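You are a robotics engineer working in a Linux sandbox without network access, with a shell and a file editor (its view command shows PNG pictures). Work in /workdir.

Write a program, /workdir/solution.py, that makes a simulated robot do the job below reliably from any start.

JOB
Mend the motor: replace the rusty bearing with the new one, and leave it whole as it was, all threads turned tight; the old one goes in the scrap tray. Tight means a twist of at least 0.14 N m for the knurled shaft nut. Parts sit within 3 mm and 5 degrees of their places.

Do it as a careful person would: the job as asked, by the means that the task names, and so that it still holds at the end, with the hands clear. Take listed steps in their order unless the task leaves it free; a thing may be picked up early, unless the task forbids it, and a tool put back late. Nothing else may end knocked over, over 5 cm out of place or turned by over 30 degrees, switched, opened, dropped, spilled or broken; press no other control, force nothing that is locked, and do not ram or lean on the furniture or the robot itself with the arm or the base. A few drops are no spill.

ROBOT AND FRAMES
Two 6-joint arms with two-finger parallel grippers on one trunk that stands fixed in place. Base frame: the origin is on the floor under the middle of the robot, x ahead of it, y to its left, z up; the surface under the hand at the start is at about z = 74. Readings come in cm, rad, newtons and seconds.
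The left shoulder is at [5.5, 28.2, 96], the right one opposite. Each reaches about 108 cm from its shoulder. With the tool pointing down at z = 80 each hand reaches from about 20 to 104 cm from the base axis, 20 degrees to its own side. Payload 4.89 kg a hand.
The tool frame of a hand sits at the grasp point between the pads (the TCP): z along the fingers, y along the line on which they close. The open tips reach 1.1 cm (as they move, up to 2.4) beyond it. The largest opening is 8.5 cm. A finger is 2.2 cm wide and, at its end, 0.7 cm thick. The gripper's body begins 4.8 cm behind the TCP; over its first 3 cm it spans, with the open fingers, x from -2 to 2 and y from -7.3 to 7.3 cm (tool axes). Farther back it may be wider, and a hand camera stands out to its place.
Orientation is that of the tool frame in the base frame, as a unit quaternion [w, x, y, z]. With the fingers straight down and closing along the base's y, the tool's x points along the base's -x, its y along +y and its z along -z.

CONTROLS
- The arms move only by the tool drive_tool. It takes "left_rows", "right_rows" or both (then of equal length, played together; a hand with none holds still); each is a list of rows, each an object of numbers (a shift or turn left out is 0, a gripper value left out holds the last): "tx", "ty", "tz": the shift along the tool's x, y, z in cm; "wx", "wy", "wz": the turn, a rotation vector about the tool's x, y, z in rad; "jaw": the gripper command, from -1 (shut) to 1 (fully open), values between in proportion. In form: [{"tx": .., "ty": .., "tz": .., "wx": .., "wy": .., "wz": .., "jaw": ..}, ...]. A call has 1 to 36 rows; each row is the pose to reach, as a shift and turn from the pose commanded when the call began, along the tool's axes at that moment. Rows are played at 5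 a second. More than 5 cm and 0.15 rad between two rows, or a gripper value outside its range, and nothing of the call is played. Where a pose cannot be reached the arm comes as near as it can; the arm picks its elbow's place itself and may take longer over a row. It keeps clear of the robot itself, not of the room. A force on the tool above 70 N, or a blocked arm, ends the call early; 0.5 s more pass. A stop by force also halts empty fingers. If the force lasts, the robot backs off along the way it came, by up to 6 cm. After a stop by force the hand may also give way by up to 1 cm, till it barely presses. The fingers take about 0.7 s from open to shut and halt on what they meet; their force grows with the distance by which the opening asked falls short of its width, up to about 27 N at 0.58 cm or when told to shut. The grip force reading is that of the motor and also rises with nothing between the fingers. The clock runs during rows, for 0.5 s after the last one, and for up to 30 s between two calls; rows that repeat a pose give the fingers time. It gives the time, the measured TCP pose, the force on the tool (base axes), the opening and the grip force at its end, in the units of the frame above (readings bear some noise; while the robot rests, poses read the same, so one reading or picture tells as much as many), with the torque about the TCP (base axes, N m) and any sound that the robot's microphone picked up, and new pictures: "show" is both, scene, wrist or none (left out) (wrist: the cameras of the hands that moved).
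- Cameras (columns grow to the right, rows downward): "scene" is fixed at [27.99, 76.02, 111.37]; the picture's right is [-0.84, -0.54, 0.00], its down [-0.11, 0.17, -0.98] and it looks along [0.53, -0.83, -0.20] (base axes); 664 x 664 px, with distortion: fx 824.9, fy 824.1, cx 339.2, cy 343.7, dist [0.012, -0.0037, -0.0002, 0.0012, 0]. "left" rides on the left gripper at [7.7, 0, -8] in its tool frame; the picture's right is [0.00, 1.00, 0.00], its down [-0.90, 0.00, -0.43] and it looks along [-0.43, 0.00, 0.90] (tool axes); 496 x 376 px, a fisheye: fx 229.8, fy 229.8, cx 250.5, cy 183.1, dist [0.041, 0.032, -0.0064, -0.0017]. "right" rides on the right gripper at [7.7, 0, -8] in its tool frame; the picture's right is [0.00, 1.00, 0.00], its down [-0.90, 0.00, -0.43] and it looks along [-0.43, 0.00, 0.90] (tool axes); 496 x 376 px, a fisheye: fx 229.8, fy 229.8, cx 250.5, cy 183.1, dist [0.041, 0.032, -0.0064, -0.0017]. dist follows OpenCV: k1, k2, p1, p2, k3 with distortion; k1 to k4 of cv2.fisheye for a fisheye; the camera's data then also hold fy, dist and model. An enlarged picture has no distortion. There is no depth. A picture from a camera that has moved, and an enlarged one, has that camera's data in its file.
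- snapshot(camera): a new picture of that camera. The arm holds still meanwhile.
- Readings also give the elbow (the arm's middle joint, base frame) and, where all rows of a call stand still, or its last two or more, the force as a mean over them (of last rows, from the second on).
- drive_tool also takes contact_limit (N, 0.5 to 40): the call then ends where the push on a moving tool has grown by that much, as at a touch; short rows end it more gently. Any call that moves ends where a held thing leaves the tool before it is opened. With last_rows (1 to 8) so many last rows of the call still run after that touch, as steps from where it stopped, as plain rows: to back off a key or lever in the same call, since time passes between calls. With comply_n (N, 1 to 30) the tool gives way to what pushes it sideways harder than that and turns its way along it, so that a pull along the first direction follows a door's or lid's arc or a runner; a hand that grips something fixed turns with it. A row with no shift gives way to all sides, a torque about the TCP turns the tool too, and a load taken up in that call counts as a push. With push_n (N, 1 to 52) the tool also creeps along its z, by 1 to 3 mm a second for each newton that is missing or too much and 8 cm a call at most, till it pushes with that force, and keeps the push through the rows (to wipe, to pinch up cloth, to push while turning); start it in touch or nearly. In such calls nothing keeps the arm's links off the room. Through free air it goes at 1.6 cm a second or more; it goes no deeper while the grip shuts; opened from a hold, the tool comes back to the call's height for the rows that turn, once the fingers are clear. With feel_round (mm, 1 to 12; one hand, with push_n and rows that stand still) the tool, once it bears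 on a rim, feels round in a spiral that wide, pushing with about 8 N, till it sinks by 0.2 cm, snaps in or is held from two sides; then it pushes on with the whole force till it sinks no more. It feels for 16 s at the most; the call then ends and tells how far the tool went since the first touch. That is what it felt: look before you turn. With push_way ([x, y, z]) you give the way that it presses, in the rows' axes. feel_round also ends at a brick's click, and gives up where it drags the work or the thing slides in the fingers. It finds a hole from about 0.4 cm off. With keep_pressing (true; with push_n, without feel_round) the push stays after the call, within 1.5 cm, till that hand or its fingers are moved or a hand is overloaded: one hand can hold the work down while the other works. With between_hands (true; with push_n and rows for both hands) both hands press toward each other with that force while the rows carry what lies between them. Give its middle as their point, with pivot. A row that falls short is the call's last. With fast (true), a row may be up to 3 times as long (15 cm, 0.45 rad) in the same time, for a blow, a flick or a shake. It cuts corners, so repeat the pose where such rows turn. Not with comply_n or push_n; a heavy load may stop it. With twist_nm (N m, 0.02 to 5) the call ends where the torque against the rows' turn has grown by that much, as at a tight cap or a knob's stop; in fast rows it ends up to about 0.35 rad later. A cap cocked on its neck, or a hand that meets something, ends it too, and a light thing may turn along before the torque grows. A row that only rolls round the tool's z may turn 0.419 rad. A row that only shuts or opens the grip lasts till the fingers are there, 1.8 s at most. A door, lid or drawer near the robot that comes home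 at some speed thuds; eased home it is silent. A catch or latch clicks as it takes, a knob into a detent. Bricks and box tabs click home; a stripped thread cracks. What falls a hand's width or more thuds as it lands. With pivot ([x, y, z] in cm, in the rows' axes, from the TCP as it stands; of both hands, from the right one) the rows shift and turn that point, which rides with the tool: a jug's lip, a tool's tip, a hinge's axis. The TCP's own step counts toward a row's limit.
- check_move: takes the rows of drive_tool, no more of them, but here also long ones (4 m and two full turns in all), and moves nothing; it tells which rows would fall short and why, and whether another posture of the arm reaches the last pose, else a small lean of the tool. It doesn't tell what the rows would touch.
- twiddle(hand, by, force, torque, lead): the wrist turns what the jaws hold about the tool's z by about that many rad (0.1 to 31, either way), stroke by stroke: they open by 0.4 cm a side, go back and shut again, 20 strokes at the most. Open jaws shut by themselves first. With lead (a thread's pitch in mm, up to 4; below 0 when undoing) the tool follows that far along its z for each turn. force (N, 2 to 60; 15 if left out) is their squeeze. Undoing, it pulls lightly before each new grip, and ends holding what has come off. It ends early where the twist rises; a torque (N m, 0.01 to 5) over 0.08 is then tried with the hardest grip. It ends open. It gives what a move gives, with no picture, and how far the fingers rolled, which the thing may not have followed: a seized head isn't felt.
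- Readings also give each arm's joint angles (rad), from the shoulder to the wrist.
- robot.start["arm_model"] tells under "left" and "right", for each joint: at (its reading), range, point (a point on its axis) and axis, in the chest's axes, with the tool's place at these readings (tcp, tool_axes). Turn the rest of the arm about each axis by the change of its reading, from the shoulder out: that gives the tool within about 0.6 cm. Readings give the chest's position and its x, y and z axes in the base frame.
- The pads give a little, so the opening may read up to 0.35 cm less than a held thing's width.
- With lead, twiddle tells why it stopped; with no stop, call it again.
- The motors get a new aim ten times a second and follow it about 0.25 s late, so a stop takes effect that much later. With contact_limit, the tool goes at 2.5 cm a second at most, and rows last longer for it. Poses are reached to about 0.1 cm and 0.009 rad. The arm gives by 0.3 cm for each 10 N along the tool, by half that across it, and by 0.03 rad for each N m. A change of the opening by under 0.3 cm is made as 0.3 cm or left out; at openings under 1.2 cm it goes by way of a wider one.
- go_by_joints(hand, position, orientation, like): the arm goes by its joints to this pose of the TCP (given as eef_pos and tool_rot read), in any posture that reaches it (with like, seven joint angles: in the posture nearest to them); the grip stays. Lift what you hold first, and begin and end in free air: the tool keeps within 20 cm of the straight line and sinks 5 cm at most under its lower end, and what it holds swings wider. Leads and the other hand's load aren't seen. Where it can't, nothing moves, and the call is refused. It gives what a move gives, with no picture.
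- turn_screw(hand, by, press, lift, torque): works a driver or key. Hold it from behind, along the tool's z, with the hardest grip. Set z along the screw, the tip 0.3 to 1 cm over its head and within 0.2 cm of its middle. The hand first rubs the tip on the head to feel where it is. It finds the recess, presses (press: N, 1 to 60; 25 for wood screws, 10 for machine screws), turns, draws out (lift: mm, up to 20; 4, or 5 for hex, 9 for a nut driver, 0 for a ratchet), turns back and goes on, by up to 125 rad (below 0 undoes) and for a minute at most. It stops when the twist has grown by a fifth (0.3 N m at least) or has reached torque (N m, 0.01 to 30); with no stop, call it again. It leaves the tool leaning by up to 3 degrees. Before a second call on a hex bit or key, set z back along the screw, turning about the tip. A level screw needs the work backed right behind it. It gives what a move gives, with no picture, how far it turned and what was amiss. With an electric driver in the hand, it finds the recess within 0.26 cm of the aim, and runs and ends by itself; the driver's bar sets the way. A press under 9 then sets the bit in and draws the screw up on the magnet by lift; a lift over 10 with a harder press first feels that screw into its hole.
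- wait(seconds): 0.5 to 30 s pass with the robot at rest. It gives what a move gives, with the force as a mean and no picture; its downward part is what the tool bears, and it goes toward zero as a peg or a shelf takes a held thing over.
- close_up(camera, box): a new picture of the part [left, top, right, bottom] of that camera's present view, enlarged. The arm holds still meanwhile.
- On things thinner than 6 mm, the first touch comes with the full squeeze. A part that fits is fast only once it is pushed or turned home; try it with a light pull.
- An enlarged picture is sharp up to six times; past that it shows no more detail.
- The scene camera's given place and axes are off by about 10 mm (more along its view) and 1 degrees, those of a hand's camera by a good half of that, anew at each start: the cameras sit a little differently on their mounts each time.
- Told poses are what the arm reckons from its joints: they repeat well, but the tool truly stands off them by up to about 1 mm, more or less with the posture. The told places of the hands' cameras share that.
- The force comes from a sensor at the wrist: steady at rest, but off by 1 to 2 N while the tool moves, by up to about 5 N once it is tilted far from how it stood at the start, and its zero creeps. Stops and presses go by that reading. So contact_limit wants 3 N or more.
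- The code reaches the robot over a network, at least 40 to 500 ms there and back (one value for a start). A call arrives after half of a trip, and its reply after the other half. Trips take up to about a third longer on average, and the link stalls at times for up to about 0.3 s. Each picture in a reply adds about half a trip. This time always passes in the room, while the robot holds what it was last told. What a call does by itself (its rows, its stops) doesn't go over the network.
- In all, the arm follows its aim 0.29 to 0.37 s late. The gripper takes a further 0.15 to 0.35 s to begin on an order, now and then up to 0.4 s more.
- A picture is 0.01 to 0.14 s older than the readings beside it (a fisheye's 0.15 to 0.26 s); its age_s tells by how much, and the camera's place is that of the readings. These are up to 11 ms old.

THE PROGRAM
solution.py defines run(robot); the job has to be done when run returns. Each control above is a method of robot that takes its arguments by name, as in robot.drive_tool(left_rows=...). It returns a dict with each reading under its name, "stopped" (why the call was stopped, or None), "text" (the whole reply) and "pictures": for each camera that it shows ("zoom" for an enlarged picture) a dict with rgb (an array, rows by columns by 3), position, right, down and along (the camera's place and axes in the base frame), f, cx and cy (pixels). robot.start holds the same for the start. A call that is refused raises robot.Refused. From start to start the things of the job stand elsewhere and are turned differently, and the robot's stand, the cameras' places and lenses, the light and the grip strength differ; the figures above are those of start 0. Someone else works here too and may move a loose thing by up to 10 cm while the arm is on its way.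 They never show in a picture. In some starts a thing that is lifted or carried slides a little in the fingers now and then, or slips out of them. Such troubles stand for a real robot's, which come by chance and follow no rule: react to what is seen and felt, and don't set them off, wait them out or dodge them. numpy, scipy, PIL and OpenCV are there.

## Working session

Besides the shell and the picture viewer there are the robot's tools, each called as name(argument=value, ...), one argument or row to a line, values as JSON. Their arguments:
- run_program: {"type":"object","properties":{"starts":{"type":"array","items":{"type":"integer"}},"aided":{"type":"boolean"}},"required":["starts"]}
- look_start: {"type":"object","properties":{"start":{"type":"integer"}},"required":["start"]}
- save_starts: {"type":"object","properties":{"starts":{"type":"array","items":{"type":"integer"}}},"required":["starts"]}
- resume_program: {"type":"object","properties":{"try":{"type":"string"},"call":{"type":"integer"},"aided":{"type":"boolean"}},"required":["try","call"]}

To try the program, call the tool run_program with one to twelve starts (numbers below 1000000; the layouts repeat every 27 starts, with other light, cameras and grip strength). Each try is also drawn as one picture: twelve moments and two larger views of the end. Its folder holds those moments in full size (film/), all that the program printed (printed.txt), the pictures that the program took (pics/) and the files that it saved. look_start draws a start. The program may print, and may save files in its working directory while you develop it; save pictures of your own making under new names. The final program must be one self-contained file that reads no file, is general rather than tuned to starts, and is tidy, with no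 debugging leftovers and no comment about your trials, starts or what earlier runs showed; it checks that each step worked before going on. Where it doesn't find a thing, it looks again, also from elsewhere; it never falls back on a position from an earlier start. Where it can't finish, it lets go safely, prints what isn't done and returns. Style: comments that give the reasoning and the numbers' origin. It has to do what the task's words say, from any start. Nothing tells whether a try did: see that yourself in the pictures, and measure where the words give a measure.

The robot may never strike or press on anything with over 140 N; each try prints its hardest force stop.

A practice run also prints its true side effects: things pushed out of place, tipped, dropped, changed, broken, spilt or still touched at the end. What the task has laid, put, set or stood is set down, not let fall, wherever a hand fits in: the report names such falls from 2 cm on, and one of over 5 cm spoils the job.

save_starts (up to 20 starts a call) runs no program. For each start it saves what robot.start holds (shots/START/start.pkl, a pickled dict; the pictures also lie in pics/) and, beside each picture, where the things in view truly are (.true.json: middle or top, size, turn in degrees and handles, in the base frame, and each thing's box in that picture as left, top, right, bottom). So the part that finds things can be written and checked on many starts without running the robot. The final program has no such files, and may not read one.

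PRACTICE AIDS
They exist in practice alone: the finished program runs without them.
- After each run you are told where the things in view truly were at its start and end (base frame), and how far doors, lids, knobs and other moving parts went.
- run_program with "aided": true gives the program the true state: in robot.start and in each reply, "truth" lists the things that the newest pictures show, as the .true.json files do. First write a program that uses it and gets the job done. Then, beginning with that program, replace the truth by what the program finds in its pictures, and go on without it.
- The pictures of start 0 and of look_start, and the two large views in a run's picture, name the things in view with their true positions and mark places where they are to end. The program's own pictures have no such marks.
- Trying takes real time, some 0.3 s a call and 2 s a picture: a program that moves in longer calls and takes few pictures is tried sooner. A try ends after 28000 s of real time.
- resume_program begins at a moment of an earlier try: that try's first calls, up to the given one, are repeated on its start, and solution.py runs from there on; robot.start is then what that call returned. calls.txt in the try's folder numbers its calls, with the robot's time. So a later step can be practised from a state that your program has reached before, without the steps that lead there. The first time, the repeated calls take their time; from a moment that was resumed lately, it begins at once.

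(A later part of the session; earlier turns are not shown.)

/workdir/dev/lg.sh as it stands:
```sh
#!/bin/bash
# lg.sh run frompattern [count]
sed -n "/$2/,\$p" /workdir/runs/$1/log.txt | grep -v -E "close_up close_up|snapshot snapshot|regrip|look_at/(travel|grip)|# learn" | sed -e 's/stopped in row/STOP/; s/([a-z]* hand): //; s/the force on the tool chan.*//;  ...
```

```bash
cd /workdir; dev/lg.sh 016_start113 "INJECTED DROP prop" 24 170; grep -A12 "Done: take off the spinner" runs/016_start113/log.txt | head -0; dev/lg.sh 016_start113 "INJECTED DROP shaft" 42 170
```

```text
>>>> INJECTED DROP propeller
156 [301] l park/set_down/travel n1 p[77.46 17.15 85.38] a[-1.73 0. 0. ] t0.01 w1.5 g0.1 
>>>> Trying again: the propeller slipped out of the fingers.
157 [302] l recover wait n0 {'seconds': 1} p[77.46 17.15 85.38] a[-1.73 0. 0. ] t0.01 w1.5 g0.1 
158 [304] l recover/grip n1 p[77.46 17.15 85.38] a[-1.73 0. 0. ] t0.01 w4.01 g0.1 
>>>> Looking for the propeller.
159 [308] l search/overview/travel n17 p[74.45 17.14 92.99] f[ 1. 0. -0.] t0.0 w4.01 g0.1 
160 [310] l search/overview/grip n1 p[74.45 17.14 93. ] f[ 1. 0. -1.] t0.0 w8.53 g0.1 
 # suspects 0.1s [[78.0, 17.0, 75.2], [98.0, 11.0, 75.2], [98.0, 21.5, 75.2], [77.0, -20.0, 75.2], [83.0, -20.0, 75.2], [94.0, 38.5, 75.2], [96.0, 40.0, 75.2], [110.0, 17
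 fit propeller n424 q0.73 [78.23 17.6 74.75] lean 0
 fit propeller n53 q0.72 [78.26 17.59 74.73] lean 0
 # inspect 1.4s propeller mid [78.32 17.58 74.6 ] lean 0 yaw 82.2 ERR [ 0.02 -0.02 -0. ] ttilt 0 tyaw -98.0
 # plan_grasp 0.0s [78.32 17.58 76.6 ] [1.43 0. 0. ] ((2.6), (4.0))
165 [318] l take/pick/grip n1 p[78.21 17.61 84.4 ] a[-0.13 0. 0. ] f[0. 1. 0.] t-0.01 w4.01 g0.1 
166 [323] l take/pick/travel n16 p[78.33 17.54 81.09] a[ 1.43 -0. 0. ] t0.01 w4.01 g0.0 
167 [325] l take_off/take/pick n3 {'cl': 5} p[78.32 17.55 77.22] a[ 1.43 -0. 0. ] f[-0. 0. 1.] t0.0 w3.94 g0.0 STOP 3 
168 [327] l take_off/take/pick n3 p[78.36 17.56 81.11] a[ 1.43 -0. 0. ] t-0.01 w4.01 g0.0 
>>>> Trying again: the fingers met something on their way to the propeller.
 fit propeller n53 q0.72 [78.27 17.59 74.67] lean 1
 # inspect 1.5s propeller mid [78.3 17.59 74.6 ] lean 0 yaw 82.2 ERR [ 0. -0.01 -0. ] ttilt 0 tyaw -98.0
 # plan_grasp 0.0s [78.3 17.59 76.6 ] [1.43 0. 0. ] ((2.6), (4.0))
171 [337] l take/pick/travel n16 p[78.33 17.64 81.12] a[ 1.44 0. -0. ] t0.02 w4.01 g0.0 
172 [339] l take_off/take/pick n3 {'cl': 5} p[78.29 17.59 77.2 ] a[1.44 0. 0. ] f[-0. -0. 1.] t0.02 w4.01 g0.0 STOP 3 
173 [341] l take_off/take/pick n3 p[78.28 17.61 81.08] a[ 1.44 0. -0. ] t-0.04 w4.01 g0.0 
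>>>> INJECTED DROP shaft nut
114 [225] l park/set_down/travel n1 p[82.63 29.51 89.03] a[-0. -0.01 0. ] t0.0 w1.87 g0.1 
>>>> Trying again: the shaft nut slipped out of the fingers.
115 [227] l recover wait n0 {'seconds': 1} p[82.63 29.51 89.03] a[-0. -0.01 0. ] f[0. 0. 1.] t0.01 w1.87 g0.0 
116 [228] l recover/grip n1 p[82.63 29.51 89.03] a[-0. -0.01 0. ] t0.0 w4.35 g0.1 
>>>> Looking for the shaft nut.
117 [230] l search/overview/travel n4 p[79.67 29.46 92.93] a[ 0. 0.01 -0. ] f[ 1. 0. -0.] t0.0 w4.35 g0.0 
118 [232] l search/overview/grip n1 p[79.61 29.55 92.95] a[ 0. 0.01 -0. ] f[1. 0. 0.] t-0.02 w8.53 g0.1 
 # suspects 0.0s [[80.0, 29.0, 75.3], [74.0, 66.0, 75.3], [98.0, 6.5, 75.3], [98.0, 40.0, 75.3], [97.5, 33.5, 75.3], [87.0, 66.0, 75.3], [89.5, 14.0, 75.3]]
 fit shaft nut n118 q0.80 [80.31 29.36 74.72] lean 1
 fit shaft nut n1 q0.81 [80.32 29.35 74.73] lean 0
 # inspect 0.4s shaft nut mid [80.33 29.36 74.7 ] lean 0 yaw -0.1 ERR [ 0.03 0.06 -0. ] ttilt 0 tyaw 171.0
 # plan_grasp 0.0s [80.33 29.36 76.8 ] [-0.26 0. 0. ] ((3.0), (4.4))
123 [238] l take/pick/grip n1 p[80.33 29.35 82.96] t0.01 w4.45 g0.1 
124 [240] l take/pick/travel n5 p[80.35 29.33 81.24] a[-0.26 -0. -0. ] f[ 0. -0. 1.] t0.0 w4.45 g0.1 
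125 [243] l take_off/take/pick n3 {'cl': 5} p[80.32 29.32 76.83] a[-0.26 -0. -0. ] f[0. 0. 1.] t0.01 w4.45 g0.0 
126 [245] l pick/close_on/grip n1 p[80.32 29.33 76.82] a[-0.26 0.01 0. ] t0.0 w2.99 g27.1 
 # plan_rest 0.1s [81.02 34.51 76.43] [-0.26 0. 0. ]
127 [246] l park/set_down/travel n7 p[80.84 33.33 80.86] a[-0.26 -0. -0. ] t-0.01 w1.9 g0.1 STOP 5 the held thing left the tool; the comman
>>>> Trying again: the shaft nut slipped out of the fingers.
128 [248] l recover wait n0 {'seconds': 1} p[80.84 33.35 80.87] a[-0.26 -0. -0.01] t-0.01 w1.9 g0.0 
129 [250] l recover/grip n1 p[80.84 33.35 80.87] a[-0.26 -0. -0.01] t-0.02 w4.45 g0.0 
>>>> Looking for the shaft nut.
130 [252] l search/overview/travel n8 p[77.88 33.36 92.99] t0.0 w4.45 g0.0 
131 [254] l search/overview/grip n1 p[77.8 33.34 92.96] f[1. 0. 0.] t0.0 w8.53 g0.0 
 # suspects 0.0s [[80.0, 30.0, 75.3], [69.0, 66.0, 75.3], [98.0, 8.5, 75.3], [97.5, 40.0, 75.3], [85.5, 66.0, 75.3], [100.0, 66.0, 75.3], [90.5, 14.0, 75.3]]
 fit shaft nut n118 q0.81 [80.44 30.17 74.68] lean 0
 fit shaft nut n1 q0.82 [80.46 30.19 74.67] lean 0
 # inspect 0.4s shaft nut mid [80.45 30.19 74.7 ] lean 0 yaw -107.0 ERR [ 0.05 -0.01 -0. ] ttilt 0 tyaw 177.0
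 # plan_grasp 0.0s [80.45 30.19 76.8 ] [-0. 0. 0.] ((3.0), (4.4))
136 [261] l take/pick/grip n1 p[80.49 30.13 82.89] a[-0. -0. 0.01] f[0. 0. 1.] t0.01 w4.45 g0.0 
137 [262] l take/pick/travel n2 p[80.47 30.2 81.34] t-0.01 w4.45 g0.1 
138 [265] l take_off/take/pick n3 {'cl': 5} p[80.48 30.26 76.81] a[ 0.01 0. -0. ] t0.0 w4.45 g0.0 
139 [266] l pick/close_on/grip n1 p[80.48 30.27 76.8 ] a[ 0.01 0. -0. ] t0.01 w2.99 g27.6 
 # plan_rest 0.1s [90.07 34.5 76.4 ] [0.01 0. 0. ]
140 [270] l park/set_down/travel n14 p[90.02 34.4 80.9 ] a[ 0.01 -0.01 0. ] t-0.01 w2.99 g28.0 
 fit shaft nut n1 q0.78 [90.02 34.37 78.86] lean 2
 # check_load 0.1s True held [0.02 0. 2.74] mid [90.02 34.37 78.86] lean 2 yaw -107.1 ERR [ 0.02 -0.03 0.06] ttilt 2 tyaw 177.0
142 [273] l park/set_down/lower n3 {'cl': 5} p[90.06 34.41 76.92] a[ 0.01 -0.01 0. ] t0.0 w2.99 g28.3 
143 [275] l park/set_down/lower n15 {'cl': 3} p[90.04 34.41 76.8 ] a[ 0.01 -0.01 0. ] f[0. 0. 1.] t0.01 w2.99 g28.2 STOP 5 
144 [276] l set_down/release/grip n1 p[90.04 34.41 76.8 ] a[ 0.01 -0.01 0. ] t0.01 w4.22 g0.0 
 fit shaft nut n1 q0.81 [90.06 34.4 74.69] lean 0
```

```bash
cd /workdir && wc -l src/* && cat build.sh && cat src/00_head* src/10_geometry* src/20_parts*
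```

```text
    7 src/00_head.py
  126 src/10_geometry.py
  154 src/20_parts.py
  241 src/30_vision.py
  182 src/40_arm.py
  162 src/50_scene.py
  456 src/60_handling.py
  357 src/70_job.py
 1685 total
#!/bin/bash
# usage: build.sh [dev [extra.py]]
cd /workdir
cat src/[0-7]*.py > solution.py
if [ "$1" = dev ]; then
  if [ -n "$2" ]; then sed "/^#EXTRA/r $2" dev/hook.py >> solution.py; else cat dev/hook.py >> solution.py; fi
fi
python -c "import ast;ast.parse(open('solution.py').read())" && wc -l solution.py
"""Replace the rusty bearing of a motor with the new one.

The cap, nut, propeller and bell come off the shaft and are set down on the bench, the rusty
bearing goes into the scrap tray, and everything goes back on over the new bearing.  Parts are
found by fitting their edges to pictures of the hand cameras, and seated by feel.  Each step
begins and ends with a look, so a part that has slipped or been moved is simply found again.
"""
import cv2
import numpy as np
from scipy.optimize import least_squares
from scipy.spatial.transform import Rotation

# --------------------------------------------------------------------------------------
# Geometry (cm and rad throughout)
# --------------------------------------------------------------------------------------

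X, Y, Z = np.eye(3)
DOWN = np.diag([-1.0, 1.0, -1.0])  # fingers straight down, closing along the base's y


def turn(vector):
    """Rotation matrix of a rotation vector."""
    return Rotation.from_rotvec(vector).as_matrix()


def unit(vectors):
    return vectors / np.maximum(np.linalg.norm(vectors, axis=-1, keepdims=True), 1e-9)


def wrap(angle, period=2 * np.pi):
    """The equivalent angle nearest to zero."""
    return (angle + period / 2) % period - period / 2


def heading(vector):
    return float(np.arctan2(vector[1], vector[0]))


def level(angle):
    """Horizontal unit vector of a heading."""
    return np.array([np.cos(angle), np.sin(angle), 0.0])


def at_height(point, z):
    return np.array([point[0], point[1], z])


def apart(a, b):
    """Horizontal distance."""
    return float(np.hypot(a[0] - b[0], a[1] - b[1]))


def disc(radius, step):
    """Horizontal offsets on a grid that cover a disc."""
    ticks = np.arange(-(radius // step), radius // step + 1) * step
    points = np.stack(np.meshgrid(ticks, ticks, [0.0]), -1).reshape(-1, 3)
    return points[np.linalg.norm(points, axis=1) <= radius + 1e-6]


def attitude(yaw, tilt=0.0, roll=0.0):
    """A tool orientation.  At yaw 0 the camera is on the robot's side; a tilt above 0 raises it."""
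    return turn(Z * yaw) @ DOWN @ turn(Y * tilt) @ turn(X * roll)


def angles_of(R):
    """The yaw, tilt and roll that give this tool orientation."""
    return Rotation.from_matrix(DOWN @ R).as_euler('ZYX') * [-1, 1, 1]


def finger_reach(opening):
    """How far the tips stand past the TCP.  They swing on links 5.75 long: 1.1 open, 2.4 shut."""
    return np.sqrt(5.75 ** 2 - (opening / 2 - 0.55) ** 2) - 3.3


class Pose:
    """A frame: origin p, and the axes as the columns of R."""

    def __init__(self, p, R=np.eye(3)):
        self.p, self.R = np.array(p, float), np.array(R, float)

    def __call__(self, local):
        return local @ self.R.T + self.p

    def __mul__(self, other):
        return Pose(self(other.p), self.R @ other.R)

    def local(self, points):
        return (points - self.p) @ self.R

    def inverse(self):
        return Pose(self.local(np.zeros(3)), self.R.T)

    def shifted(self, by):
        return Pose(self.p + by, self.R)

    @property
    def axis(self):
        return self.R[:, 2]

    @property
    def lean(self):
        """Angle between the frame's z and straight up."""
        return float(np.arccos(np.clip(self.R[2, 2], -1, 1)))


class Solid:
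    """A box (three half sizes) or a cylinder along its z (radius and half height)."""

    def __init__(self, pose, *half):
        self.pose, self.half = pose, np.array(half, float)

    def distance(self, points):
        """Signed distance, below zero inside."""
        q = np.abs(self.pose.local(points))
        if len(self.half) == 2:
            q = np.stack([np.hypot(q[..., 0], q[..., 1]), q[..., 2]], -1)
        q = q - self.half
        return np.linalg.norm(np.maximum(q, 0), axis=-1) + np.minimum(q.max(-1), 0)


def gap(points, solids):
    """Distance of each point from the nearest solid."""
    nearest = np.full(points.shape[:-1], np.inf)
    for solid in solids:
        nearest = np.minimum(nearest, solid.distance(points))
    return nearest


def hidden(points, eye, solids):
    """Which points the solids hide from the eye (only the nearest 14 cm are tested)."""
    steps = np.r_[0.15:4:0.3, 4:14:0.5]
    along = points[:, None] + unit(eye - points)[:, None] * steps[:, None]
    return gap(along, solids).min(1) < 0.03


# --------------------------------------------------------------------------------------
# The parts.  Their shapes were measured in calibrated close-ups.
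# --------------------------------------------------------------------------------------

TEAL, BLUE, RED, ORANGE, BROWN, GREY = range(6)


class Part:
    """A turned part.  Its frame lies in the middle of its underside, z along the bore.

    profile: (radius, height) corners of its convex outline, from the bottom to the top.
    rings:   (radius, height, side) circles on the top (side 1) or on the bottom (-1).
    tints:   (radius, height, side, colour) circles of plain colour; side 0 is the rim, and side 2
             lies inside and counts from everywhere.  The first one's colour is the one to look for.
    seat:    height of its underside over the bench when it is on the motor.
    hold:    height of the TCP over its underside when it is gripped from above.
    period:  turn about the bore after which it looks the same (0 if it looks round).
    strokes: straight edges (from, to, side) that show this turn; side 0 always shows.
    """

    def __init__(self, name, profile, rings, tints, seat, hold, period=0.0, strokes=(), reversible=False):
        self.name, self.rings, self.tints, self.colour = name, rings, tints, tints[0][3]
        self.seat, self.hold, self.period, self.strokes = seat, hold, period, strokes
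        self.reversible = reversible  # the same upside down
        self.profile = np.array(profile, float)
        self.radius, self.height = self.profile.max(0)
        self.span = max([self.radius] + [np.hypot(*end[:2]) for _, end, _ in strokes])
        along = unit(np.diff(self.profile, axis=0))
        self.normals = np.c_[along[:, 1], -along[:, 0]]

    def middle(self, pose):
        return pose(Z * self.height / 2)

    def placed(self, middle, R):
        return Pose(middle - R[:, 2] * self.height / 2, R)

    def sag(self, R):
        """How far the lowest point lies under the middle in this attitude."""
        r, z = np.vstack([self.profile, (0, 0)]).T
        body = np.max(r * np.hypot(R[2, 0], R[2, 1]) - (z - self.height / 2) * R[2, 2])
        return float(max(body, self.span * abs(R[2, 0])))

    def righted(self, pose):
        """Of two poses that look alike, the one that is nearer to upright."""
        if self.reversible and pose.axis[2] < 0:
            return self.placed(self.middle(pose), pose.R * [1, -1, -1])
        return pose

    def solids(self, pose):
        middle = Pose(self.middle(pose), pose.R)
        blades = [Solid(middle, self.span, 1.2, 0.45)] if self.span > self.radius else []
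        return [Solid(middle, self.radius, self.height / 2)] + blades

    def hull(self):
        """Points all round the part, in its own frame, for tests of room."""
        rims = [level(a) * r + Z * z for r, z in self.profile for a in np.arange(8) * np.pi / 4]
        return np.unique(rims + [end for _, end, side in self.strokes if side == 0], axis=0)

    def outline(self, pose, eye, count):
        """Points and directions of the edges that face the eye, 'count' to the full round."""
        seen = pose.local(eye)
        out, height, bearing = np.hypot(seen[0], seen[1]), seen[2], heading(seen)
        # A cone of the profile faces the eye where reach * cos(angle - bearing) > limit.
        reach = self.normals[:, 0] * out
        limit = (self.normals * self.profile[:-1]).sum(1) - self.normals[:, 1] * height
        spacing = 2 * np.pi * np.sqrt(self.radius * self.span) / count
        points, directions = [], []

        def circle(radius, z, visible):
            n = int(count * np.sqrt(radius / self.span))
            angles = (np.arange(n) + 0.5) * 2 * np.pi / n
            angles = angles[visible(np.cos(angles))] + bearing
            c, s = np.cos(angles), np.sin(angles)
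            points.append(np.c_[radius * c, radius * s, np.full(len(c), z)])
            directions.append(np.c_[-s, c, 0 * c])

        def line(a, b, step):
            n = max(1, int(round(np.linalg.norm(b - a) / step)))
            points.append(a + (b - a) * (np.arange(n)[:, None] + 0.5) / n)
            directions.append(np.tile(unit(b - a), (n, 1)))

        for i in range(1, len(self.profile) - 1):
            # A sharp corner shows wherever one of its faces does, a blunt one only as a rim.
            join = np.logical_or if self.normals[i - 1] @ self.normals[i] < 0.5 else np.logical_xor
            circle(*self.profile[i], lambda c: join(reach[i - 1] * c > limit[i - 1], reach[i] * c > limit[i]))
        for i in np.flatnonzero(np.abs(reach) > np.abs(limit)):
            for side in (-1, 1):
                way = level(bearing + side * np.arccos(limit[i] / reach[i]))
                line(*[way * r + Z * z for r, z in self.profile[i:i + 2]], spacing)
        for radius, z, side in self.rings:
            if (height - z) * side > 0.25 * out:
                circle(radius, z, np.isfinite)
        for a, b, side in self.strokes:
            if side == 0 or (height - a[2]) * side > 0.25 * out:
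                line(a, b, 3 * spacing if side else spacing)
        return pose(np.concatenate(points)), np.concatenate(directions) @ pose.R.T

    def patches(self, pose, eye):
        """Points of plain colour that face the eye, and their colours."""
        radius, z, side, colour = np.repeat(np.array(self.tints, float), 12, axis=0).T
        angles = np.arange(len(z)) * np.pi / 6
        outward = np.c_[np.cos(angles), np.sin(angles), 0 * z]
        points = outward * radius[:, None] + Z * z[:, None]
        normals = np.where(side[:, None] == 0, outward, Z * side[:, None])
        facing = (side == 2) | ((normals * unit(pose.local(eye) - points)).sum(1) > 0.25)
        blades = [(x * way, 0, self.height / 2) for x in np.arange(3, self.span - 0.5, 0.5) for way in (-1, 1)]
        points = np.vstack([points[facing]] + blades)
        return pose(points), np.r_[colour[facing], [self.colour] * len(blades)].astype(int)


def tube(radius, height):
    return [(0, 0), (radius, 0), (radius, height), (0, height)]


def both_faces(height, *circles):
    """The same rings or tints on the top and on the bottom."""
    return [(r, z, side, *rest) for r, *rest in circles for z, side in ((0, -1), (height, 1))]


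def window_edges():
    """The eight dark windows in the bell's top."""
    corners = np.array([[1.5, -0.3, 3.6], [2.4, -0.3, 3.6], [2.4, 0.3, 3.6], [1.5, 0.3, 3.6]])
    windows = [corners @ turn(Z * k * np.pi / 4).T for k in range(8)]
    return [(window[i - 1], window[i], 1) for window in windows for i in range(4)]


def blade_edges():
    """The two twisted blades, from stations of radius, half width and half rise."""
    stations = [(1.4, 0.73, 0.37), (3, 1.13, 0.46), (5, 1.3, 0.4), (8, 1.02, 0.2), (9.5, 0.58, 0.08), (10, 0.2, 0.03)]
    rims = [[np.array([blade * r, blade * side * w, 0.6 + side * h]) for r, w, h in stations]
            for blade in (-1, 1) for side in (-1, 1)]
    tips = [np.linspace(rims[k][-1], rims[k + 1][-1], 4) for k in (0, 2)]
    return [(a, b, 0) for rim in rims + tips for a, b in zip(rim, rim[1:])]


# On a small part the fingertips reach 2.41 past the TCP, so a hold of 2.55 keeps them just
# clear of the bench.  The nut's hold keeps them over the blades, the bell's keeps the palm
# over the shaft.  The rims of the bright parts mirror the bench and have no colour to go by.
CAP = Part('spinner cap', [(0, 0), (1.1, 0), (1.1, 0.9), (0.95, 1.6), (0.3, 2.3), (0, 2.3)], [],
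           [(0.85, 0.4, 2, RED), (0.7, 1.3, 2, RED), (0.2, 1.9, 2, RED)], seat=10.5, hold=2.75)
NUT = Part('shaft nut', [(0, 0.4), (1.5, 0.4), (1.5, 1.4), (0, 1.4)], [(0.44, 1.4, 1), (0.44, 0, -1), (0.7, 0, -1)],
           [(0.8, 1.4, 1, GREY), (1.05, 1.4, 1, GREY), (1.2, 0.4, -1, GREY)], seat=9.0, hold=2.8)
PROPELLER = Part('propeller', tube(1.3, 1.2), both_faces(1.2, (0.44,)), both_faces(1.2, (0.9, GREY)),
                 seat=7.8, hold=2.6, period=np.pi, strokes=blade_edges(), reversible=True)
BELL = Part('motor bell', tube(2.75, 3.6), [(0.44, 3.6, 1), (2.45, 0, -1)],
            [(1.0, 3.6, 1, BLUE), (2.57, 3.6, 1, BLUE), (2.75, 1.8, 0, BLUE), (2.6, 0, -1, BLUE)],
            seat=4.2, hold=3.2, period=np.pi / 4, strokes=window_edges())
RACES = both_faces(1.0, (0.44,), (0.66,), (1.15,))
OLD = Part('rusty bearing', tube(1.4, 1.0), RACES,
           both_faces(1.0, (0.55, BROWN), (1.27, BROWN)) + [(1.4, 0.5, 0, BROWN)], seat=6.2, hold=2.55, reversible=True)
NEW = Part('new bearing', tube(1.4, 1.0), RACES,
           both_faces(1.0, (0.8, BLUE), (1.0, BLUE), (1.27, GREY)), seat=6.2, hold=2.55, reversible=True)
```

```bash
cd /workdir && cat src/30_vision*
```

```text
# --------------------------------------------------------------------------------------
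# Seeing: pictures, colours, and fitting a part's edges to them
# --------------------------------------------------------------------------------------

FAINT = 0.03  # slope of log brightness per pixel that counts as half an edge; grain gives 0.006
GOOD_FIT = 0.52  # a true pose scores 0.6 to 0.9, a wrong part or attitude mostly under 0.45


def sample(image, uv, border=cv2.BORDER_CONSTANT):
    """Bilinear look-up at an (n x m x 2) array of pixel positions."""
    uv = np.asarray(uv, np.float32)
    return cv2.remap(image, uv[..., 0], uv[..., 1], cv2.INTER_LINEAR, borderMode=border)


def bench_tone(rgb):
    """Log colour of the teal bench: the white balance and exposure of this camera."""
    tone = np.log(rgb.reshape(-1, 3) + 4.0)
    red, green, blue = tone.T
    teal = (red - green < -0.25) & (np.abs(blue - green) < 0.25) & (green > np.log(60))
    return np.median(tone[teal], axis=0) if teal.mean() > 0.03 else None


def colour_masks(rgb, bench):
    """One mask for each colour.  Measured against the bench, as (log R/G, log B/G): grey is
    (0.43, -0.03), the blues (-0.1, 0.5), the reds (1.3, -0.1), the motor's plate (1.06, -0.37)
    and rust (0.85, -0.33) but darker.  These ratios hardly change in shadow."""
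    tone = np.log(rgb + np.float32(4)) - bench.astype(np.float32)
    a, b, light = tone[..., 0] - tone[..., 1], tone[..., 2] - tone[..., 1], tone.mean(-1)
    return np.stack([
        np.hypot(a, b) < 0.16,
        (b > 0.22) & (a < 0.38),
        (a > 0.8) & (b > -0.23),
        (a > 0.93) & (b <= -0.23),
        (a > 0.58) & (a < 0.98) & (b < -0.14) & (b > -0.5) & (light < -0.3),
        (np.abs(a - 0.43) < 0.13) & (np.abs(b + 0.03) < 0.14)])


class View:
    """A picture with its camera, a pinhole unless fisheye coefficients are given."""

    def __init__(self, rgb, pose, f, centre, fisheye, bench, tool, opening):
        self.rgb, self.pose, self.fisheye = rgb, pose, fisheye
        self.f, self.centre = np.array(f, float), np.array(centre, float)
        self.bench, self.tool, self.opening = bench, tool, opening  # the bench's tone; the hand
        self.source, self._tensor = None, None

    def project(self, points):
        c = self.pose.local(points)
        if self.fisheye is None:
            return c[..., :2] / np.maximum(c[..., 2:], 0.1) * self.f + self.centre
        r = np.maximum(np.hypot(c[..., 0], c[..., 1]), 1e-9)
        angle = np.minimum(np.arctan2(r, c[..., 2]), 1.3)
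        bent = angle * np.polyval(np.r_[self.fisheye[::-1], 1], angle ** 2)
        return c[..., :2] * (bent / r)[..., None] * self.f + self.centre

    def shows(self, points):
        """Which points fall inside the picture; a fisheye's corners are dark beyond 58 degrees."""
        if self.source is not None:
            return self.source.shows(points)
        uv = self.project(points)
        inside = np.all((uv > 3) & (uv < np.array(self.rgb.shape[1::-1]) - 4), -1)
        return inside & (unit(points - self.pose.p) @ self.pose.axis > np.cos(np.radians(58)))

    def scale(self, point):
        """Pixels per cm at a point."""
        return self.f[0] / np.linalg.norm(point - self.pose.p)

    def aimed(self, target, half, scale):
        """A pinhole cut-out that looks straight at the target and takes in a ball of radius 'half'."""
        half /= np.sqrt(max(1 - (half / np.linalg.norm(target - self.pose.p)) ** 2, 0.4))
        scale = min(scale, 1.3 * self.scale(target))
        along = unit(target - self.pose.p)
        right = unit(np.cross(self.pose.R[:, 1], along))
        pose = Pose(self.pose.p, np.c_[right, np.cross(along, right), along])
        f, n = scale * np.linalg.norm(target - self.pose.p), int(half * scale) + 4
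        u, v = np.meshgrid(*[np.arange(-n, n + 1) / f] * 2)
        shrink = self.scale(target) / scale
        rgb = cv2.GaussianBlur(self.rgb, (0, 0), 0.4 * shrink) if shrink > 1.3 else self.rgb
        rgb = sample(rgb, self.project(pose(np.dstack([u, v, np.ones_like(u)]))), cv2.BORDER_REPLICATE)
        cut = View(rgb, pose, (f, f), (n, n), None, self.bench, self.tool, self.opening)
        cut.source = self
        return cut

    def edginess(self, uv, across):
        """0 to 1: how clearly an edge runs through each row of pixels, square to its 'across'."""
        if self._tensor is None:
            # Log brightness makes edges in the hand's shadow count like those in the light.
            tone = cv2.GaussianBlur(np.log(self.rgb.astype(np.float32) + 15), (0, 0), 0.9)
            gu, gv = cv2.Sobel(tone, -1, 1, 0, scale=1 / 8), cv2.Sobel(tone, -1, 0, 1, scale=1 / 8)
            self._tensor = np.dstack([(gu * gu).sum(2), (gu * gv).sum(2), (gv * gv).sum(2)])
        uu, mixed, vv = np.moveaxis(sample(self._tensor, uv), -1, 0)
        a, b = across[:, :1].astype(np.float32), across[:, 1:].astype(np.float32)
        square = np.maximum(a * a * uu + 2 * a * b * mixed + b * b * vv, 0)
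        slope = np.maximum(np.sqrt(square) - 1.5 * np.sqrt(np.maximum(uu + vv - square, 0)), 0)
        return slope / (slope + FAINT)

    def past_hand(self, points):
        """Which distant points show beyond the fingertips or between the fingers."""
        eye = self.tool.local(self.pose.p)
        rays = self.tool.local(points) - eye
        near, far = (eye + rays * ((x - eye[0]) / np.minimum(rays[..., :1], -1e-3)) for x in (1.4, -1.4))
        between = (np.abs(far[..., 1]) < self.opening / 2 - 0.5) & (near[..., 2] > -1.5)
        return between | (near[..., 2] > finger_reach(self.opening) + 0.7)

    def visible(self, points, blockers):
        y, z = self.opening / 2 + 0.7, finger_reach(self.opening) - 3
        fingers = [Solid(self.tool * Pose([0, side * y, z]), 1.15, 0.8, 3.05) for side in (-1, 1)]
        return self.shows(points) & ~hidden(points, self.pose.p, fingers + blockers)

    def edges_of(self, part, pose, blockers, count=48):
        """The part's edge points that show here, their pixels and normals, and their share."""
        points, directions = part.outline(pose, self.pose.p, count)
        keep = self.visible(points, blockers)
        points, uv = points[keep], self.project(points[keep])
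        along = unit(self.project(points + 0.01 * directions[keep]) - uv)
        return points, uv, along[:, ::-1] * [1, -1], keep.mean()


def nearest_edges(view, uv, across, reach):
    """Distance in pixels to the best edge within reach along each normal, and its clearness."""
    n = int(np.ceil(reach)) + 1
    steps = np.arange(-n, n + 1.0)
    clear = view.edginess(uv[:, None] + across[:, None] * steps[:, None], across)
    before, here, after = clear[:, :-2], clear[:, 1:-1], clear[:, 2:]
    peak = (here >= before) & (here > after)
    best = np.argmax(peak * here * np.exp(-0.5 * (steps[1:-1] / reach) ** 2), axis=1)
    before, here, after, peak = (a[np.arange(len(uv)), best] for a in (before, here, after, peak))
    fraction = 0.5 * (after - before) / np.maximum(2 * here - before - after, 1e-6)
    return steps[1:-1][best] + np.clip(fraction, -0.5, 0.5), here * peak


def leeway(shift, lean, spin, R=np.eye(3)):
    """Expected deviations of a pose along and about the axes R, as the columns of a matrix."""
    sizes = np.r_[np.broadcast_to(shift, 3), np.broadcast_to(lean, 2), spin]
    return np.kron(np.eye(2), R) * sizes


def refine(part, pose, views, blockers, play):
    """Slide a pose, within its leeway, till the part's edges lie on those in the views."""
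    total = np.zeros(6)
    for reach in (0.25, 0.18, 0.12, 0.08, 0.06, 0.06):
        middle, rows, misses, weights = part.middle(pose), [], [], []
        for view in views:
            points, uv, across, _ = view.edges_of(part, pose, blockers)
            if len(points) < 8:
                continue
            pixels = reach * view.scale(middle)
            miss, clear = nearest_edges(view, uv, across, max(pixels, 1.5))
            pull = np.stack([((view.project(points + 0.01 * e) - uv) * across).sum(1) for e in (X, Y, Z)], 1) / 0.01
            noise = np.hypot(0.5, 0.25 * pixels)
            rows.append(np.c_[pull, np.cross(points - middle, pull)] @ play / noise)
            misses.append(miss / noise)
            weights.append(clear ** 2)
        if not rows:
            break
        rows, misses, weights = map(np.concatenate, (rows, misses, weights))
        step = np.zeros(6)
        for softness in (9, 3, 1.5):  # reweighted, so that stray edges count less and less
            w = weights / (1 + (misses - rows @ step) ** 2 / softness)
            step = np.linalg.solve(rows.T * w @ rows + np.eye(6), rows.T * w @ misses - total)
        total += step
        move = play @ step
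        pose = part.placed(middle + move[:3], turn(move[3:]) @ pose.R)
    return pose


def quality(part, pose, view, blockers):
    """0 to 1: how well edges and colours in the view bear out this pose."""
    points, uv, across, share = view.edges_of(part, pose, blockers, 64)
    if share < 0.3:
        return 0.0
    slack = 0.5 + 0.025 * np.sqrt(part.span / part.radius) * view.scale(pose.p)  # blades are less exact
    miss, clear = nearest_edges(view, uv, across, 2 * slack)
    score = np.mean(np.minimum(1.1 * clear, 0.9) * np.exp(-0.5 * (miss / slack) ** 4))
    points, colours = part.patches(pose, view.pose.p)
    keep = view.visible(points, blockers) if len(points) else []
    if np.sum(keep) < 4:
        return 0.85 * score
    masks = colour_masks(sample(view.rgb, view.project(points[keep])[None])[0], view.bench)
    return score * min(1.0, 0.25 + masks[colours[keep], np.arange(keep.sum())].mean())


def best_shifts(part, view, guesses, shifts, blockers):
    """Try each guess at each shift on a coarse cut-out; the guesses at their best, best first."""
    middle = part.middle(guesses[0]) + shifts.mean(0)
    half = part.span + part.height / 2 + np.linalg.norm(shifts - shifts.mean(0), axis=1).max()
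    cut = view.aimed(middle, 1.15 * half, 14 / np.sqrt(part.radius))
    size = len(cut.rgb)
    pixels = np.dstack(np.meshgrid(np.arange(size), np.arange(size)))
    ways = [np.tile(level(k * np.pi / 8)[:2], (size, 1)) for k in range(8)]
    edges = np.stack([cv2.dilate(cut.edginess(pixels, way), np.ones((2, 2))) for way in ways]) ** 2
    colours = colour_masks(cut.rgb, cut.bench)
    moves = (shifts @ cut.pose.R).astype(np.float32)

    def mean_at(maps, layers, points):
        c = cut.pose.local(points).astype(np.float32)
        zoom = np.float32(cut.f[0]) / (c[:, 2:] + moves[:, 2])
        u, v = (np.clip((c[:, i:i + 1] + moves[:, i]) * zoom + size / 2, 0, size - 1).astype(np.int32) for i in (0, 1))
        return maps[layers[:, None], v, u].mean(0)

    found = []
    for guess in guesses:
        points, _, across, share = cut.edges_of(part, guess, blockers, 24)
        if share < 0.25:
            continue
        score = mean_at(edges, np.round(np.arctan2(across[:, 1], across[:, 0]) * 8 / np.pi).astype(int) % 8, points)
        points, wanted = part.patches(guess, cut.pose.p)
        score *= 0.5 + mean_at(colours, wanted, points) if len(points) > 3 else 1.1
        found.append((score.max(), guess.shifted(shifts[score.argmax()])))
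    return [pose for _, pose in sorted(found, key=lambda entry: -entry[0])]


def fit(part, view, guesses, shifts, blockers, play, tries=5):
    """The pose near one of the guesses that fits the view best, and its quality."""
    best = (None, 0.0)
    for pose in best_shifts(part, view, guesses, shifts, blockers)[:tries]:
        cut = view.aimed(part.middle(pose), part.span + part.height / 2 + 0.8, 40 / np.sqrt(part.span))
        pose = refine(part, pose, [cut], blockers, play)
        best = max(best, (pose, quality(part, pose, cut, blockers)), key=lambda entry: entry[1])
    return best


def spins(part):
    """Turns about the bore, close enough together that one of them nearly fits."""
    count = int(np.ceil(part.period * part.span / 0.6)) or 1
    return [turn(Z * wrap(k * part.period / count, part.period or 1)) for k in range(count)]


def attitudes(part):
    """The ways in which a fallen part may lie."""
    if part is PROPELLER:
        leans = [turn(Y * a) for a in (0, 0.2, -0.2, 0.45, -0.45, 0.75, -0.75)] + [turn(X * np.pi / 2)]
        return [spin @ lean for lean in leans for spin in spins(part)]
    ways = spins(part) + ([] if part.reversible else [turn(X * np.pi)])
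    for lean in (0.45, 0.9, 1.25, np.pi / 2) + (() if part.reversible else (1.85, 2.25, 2.7)):
        count = int(10 + 14 * np.sin(lean) ** 4)
        ways += [turn(Z * 2 * np.pi * k / count) @ turn(Y * lean) @ spin
                 for k in range(count) for spin in spins(part)[::2]]
    return ways
```

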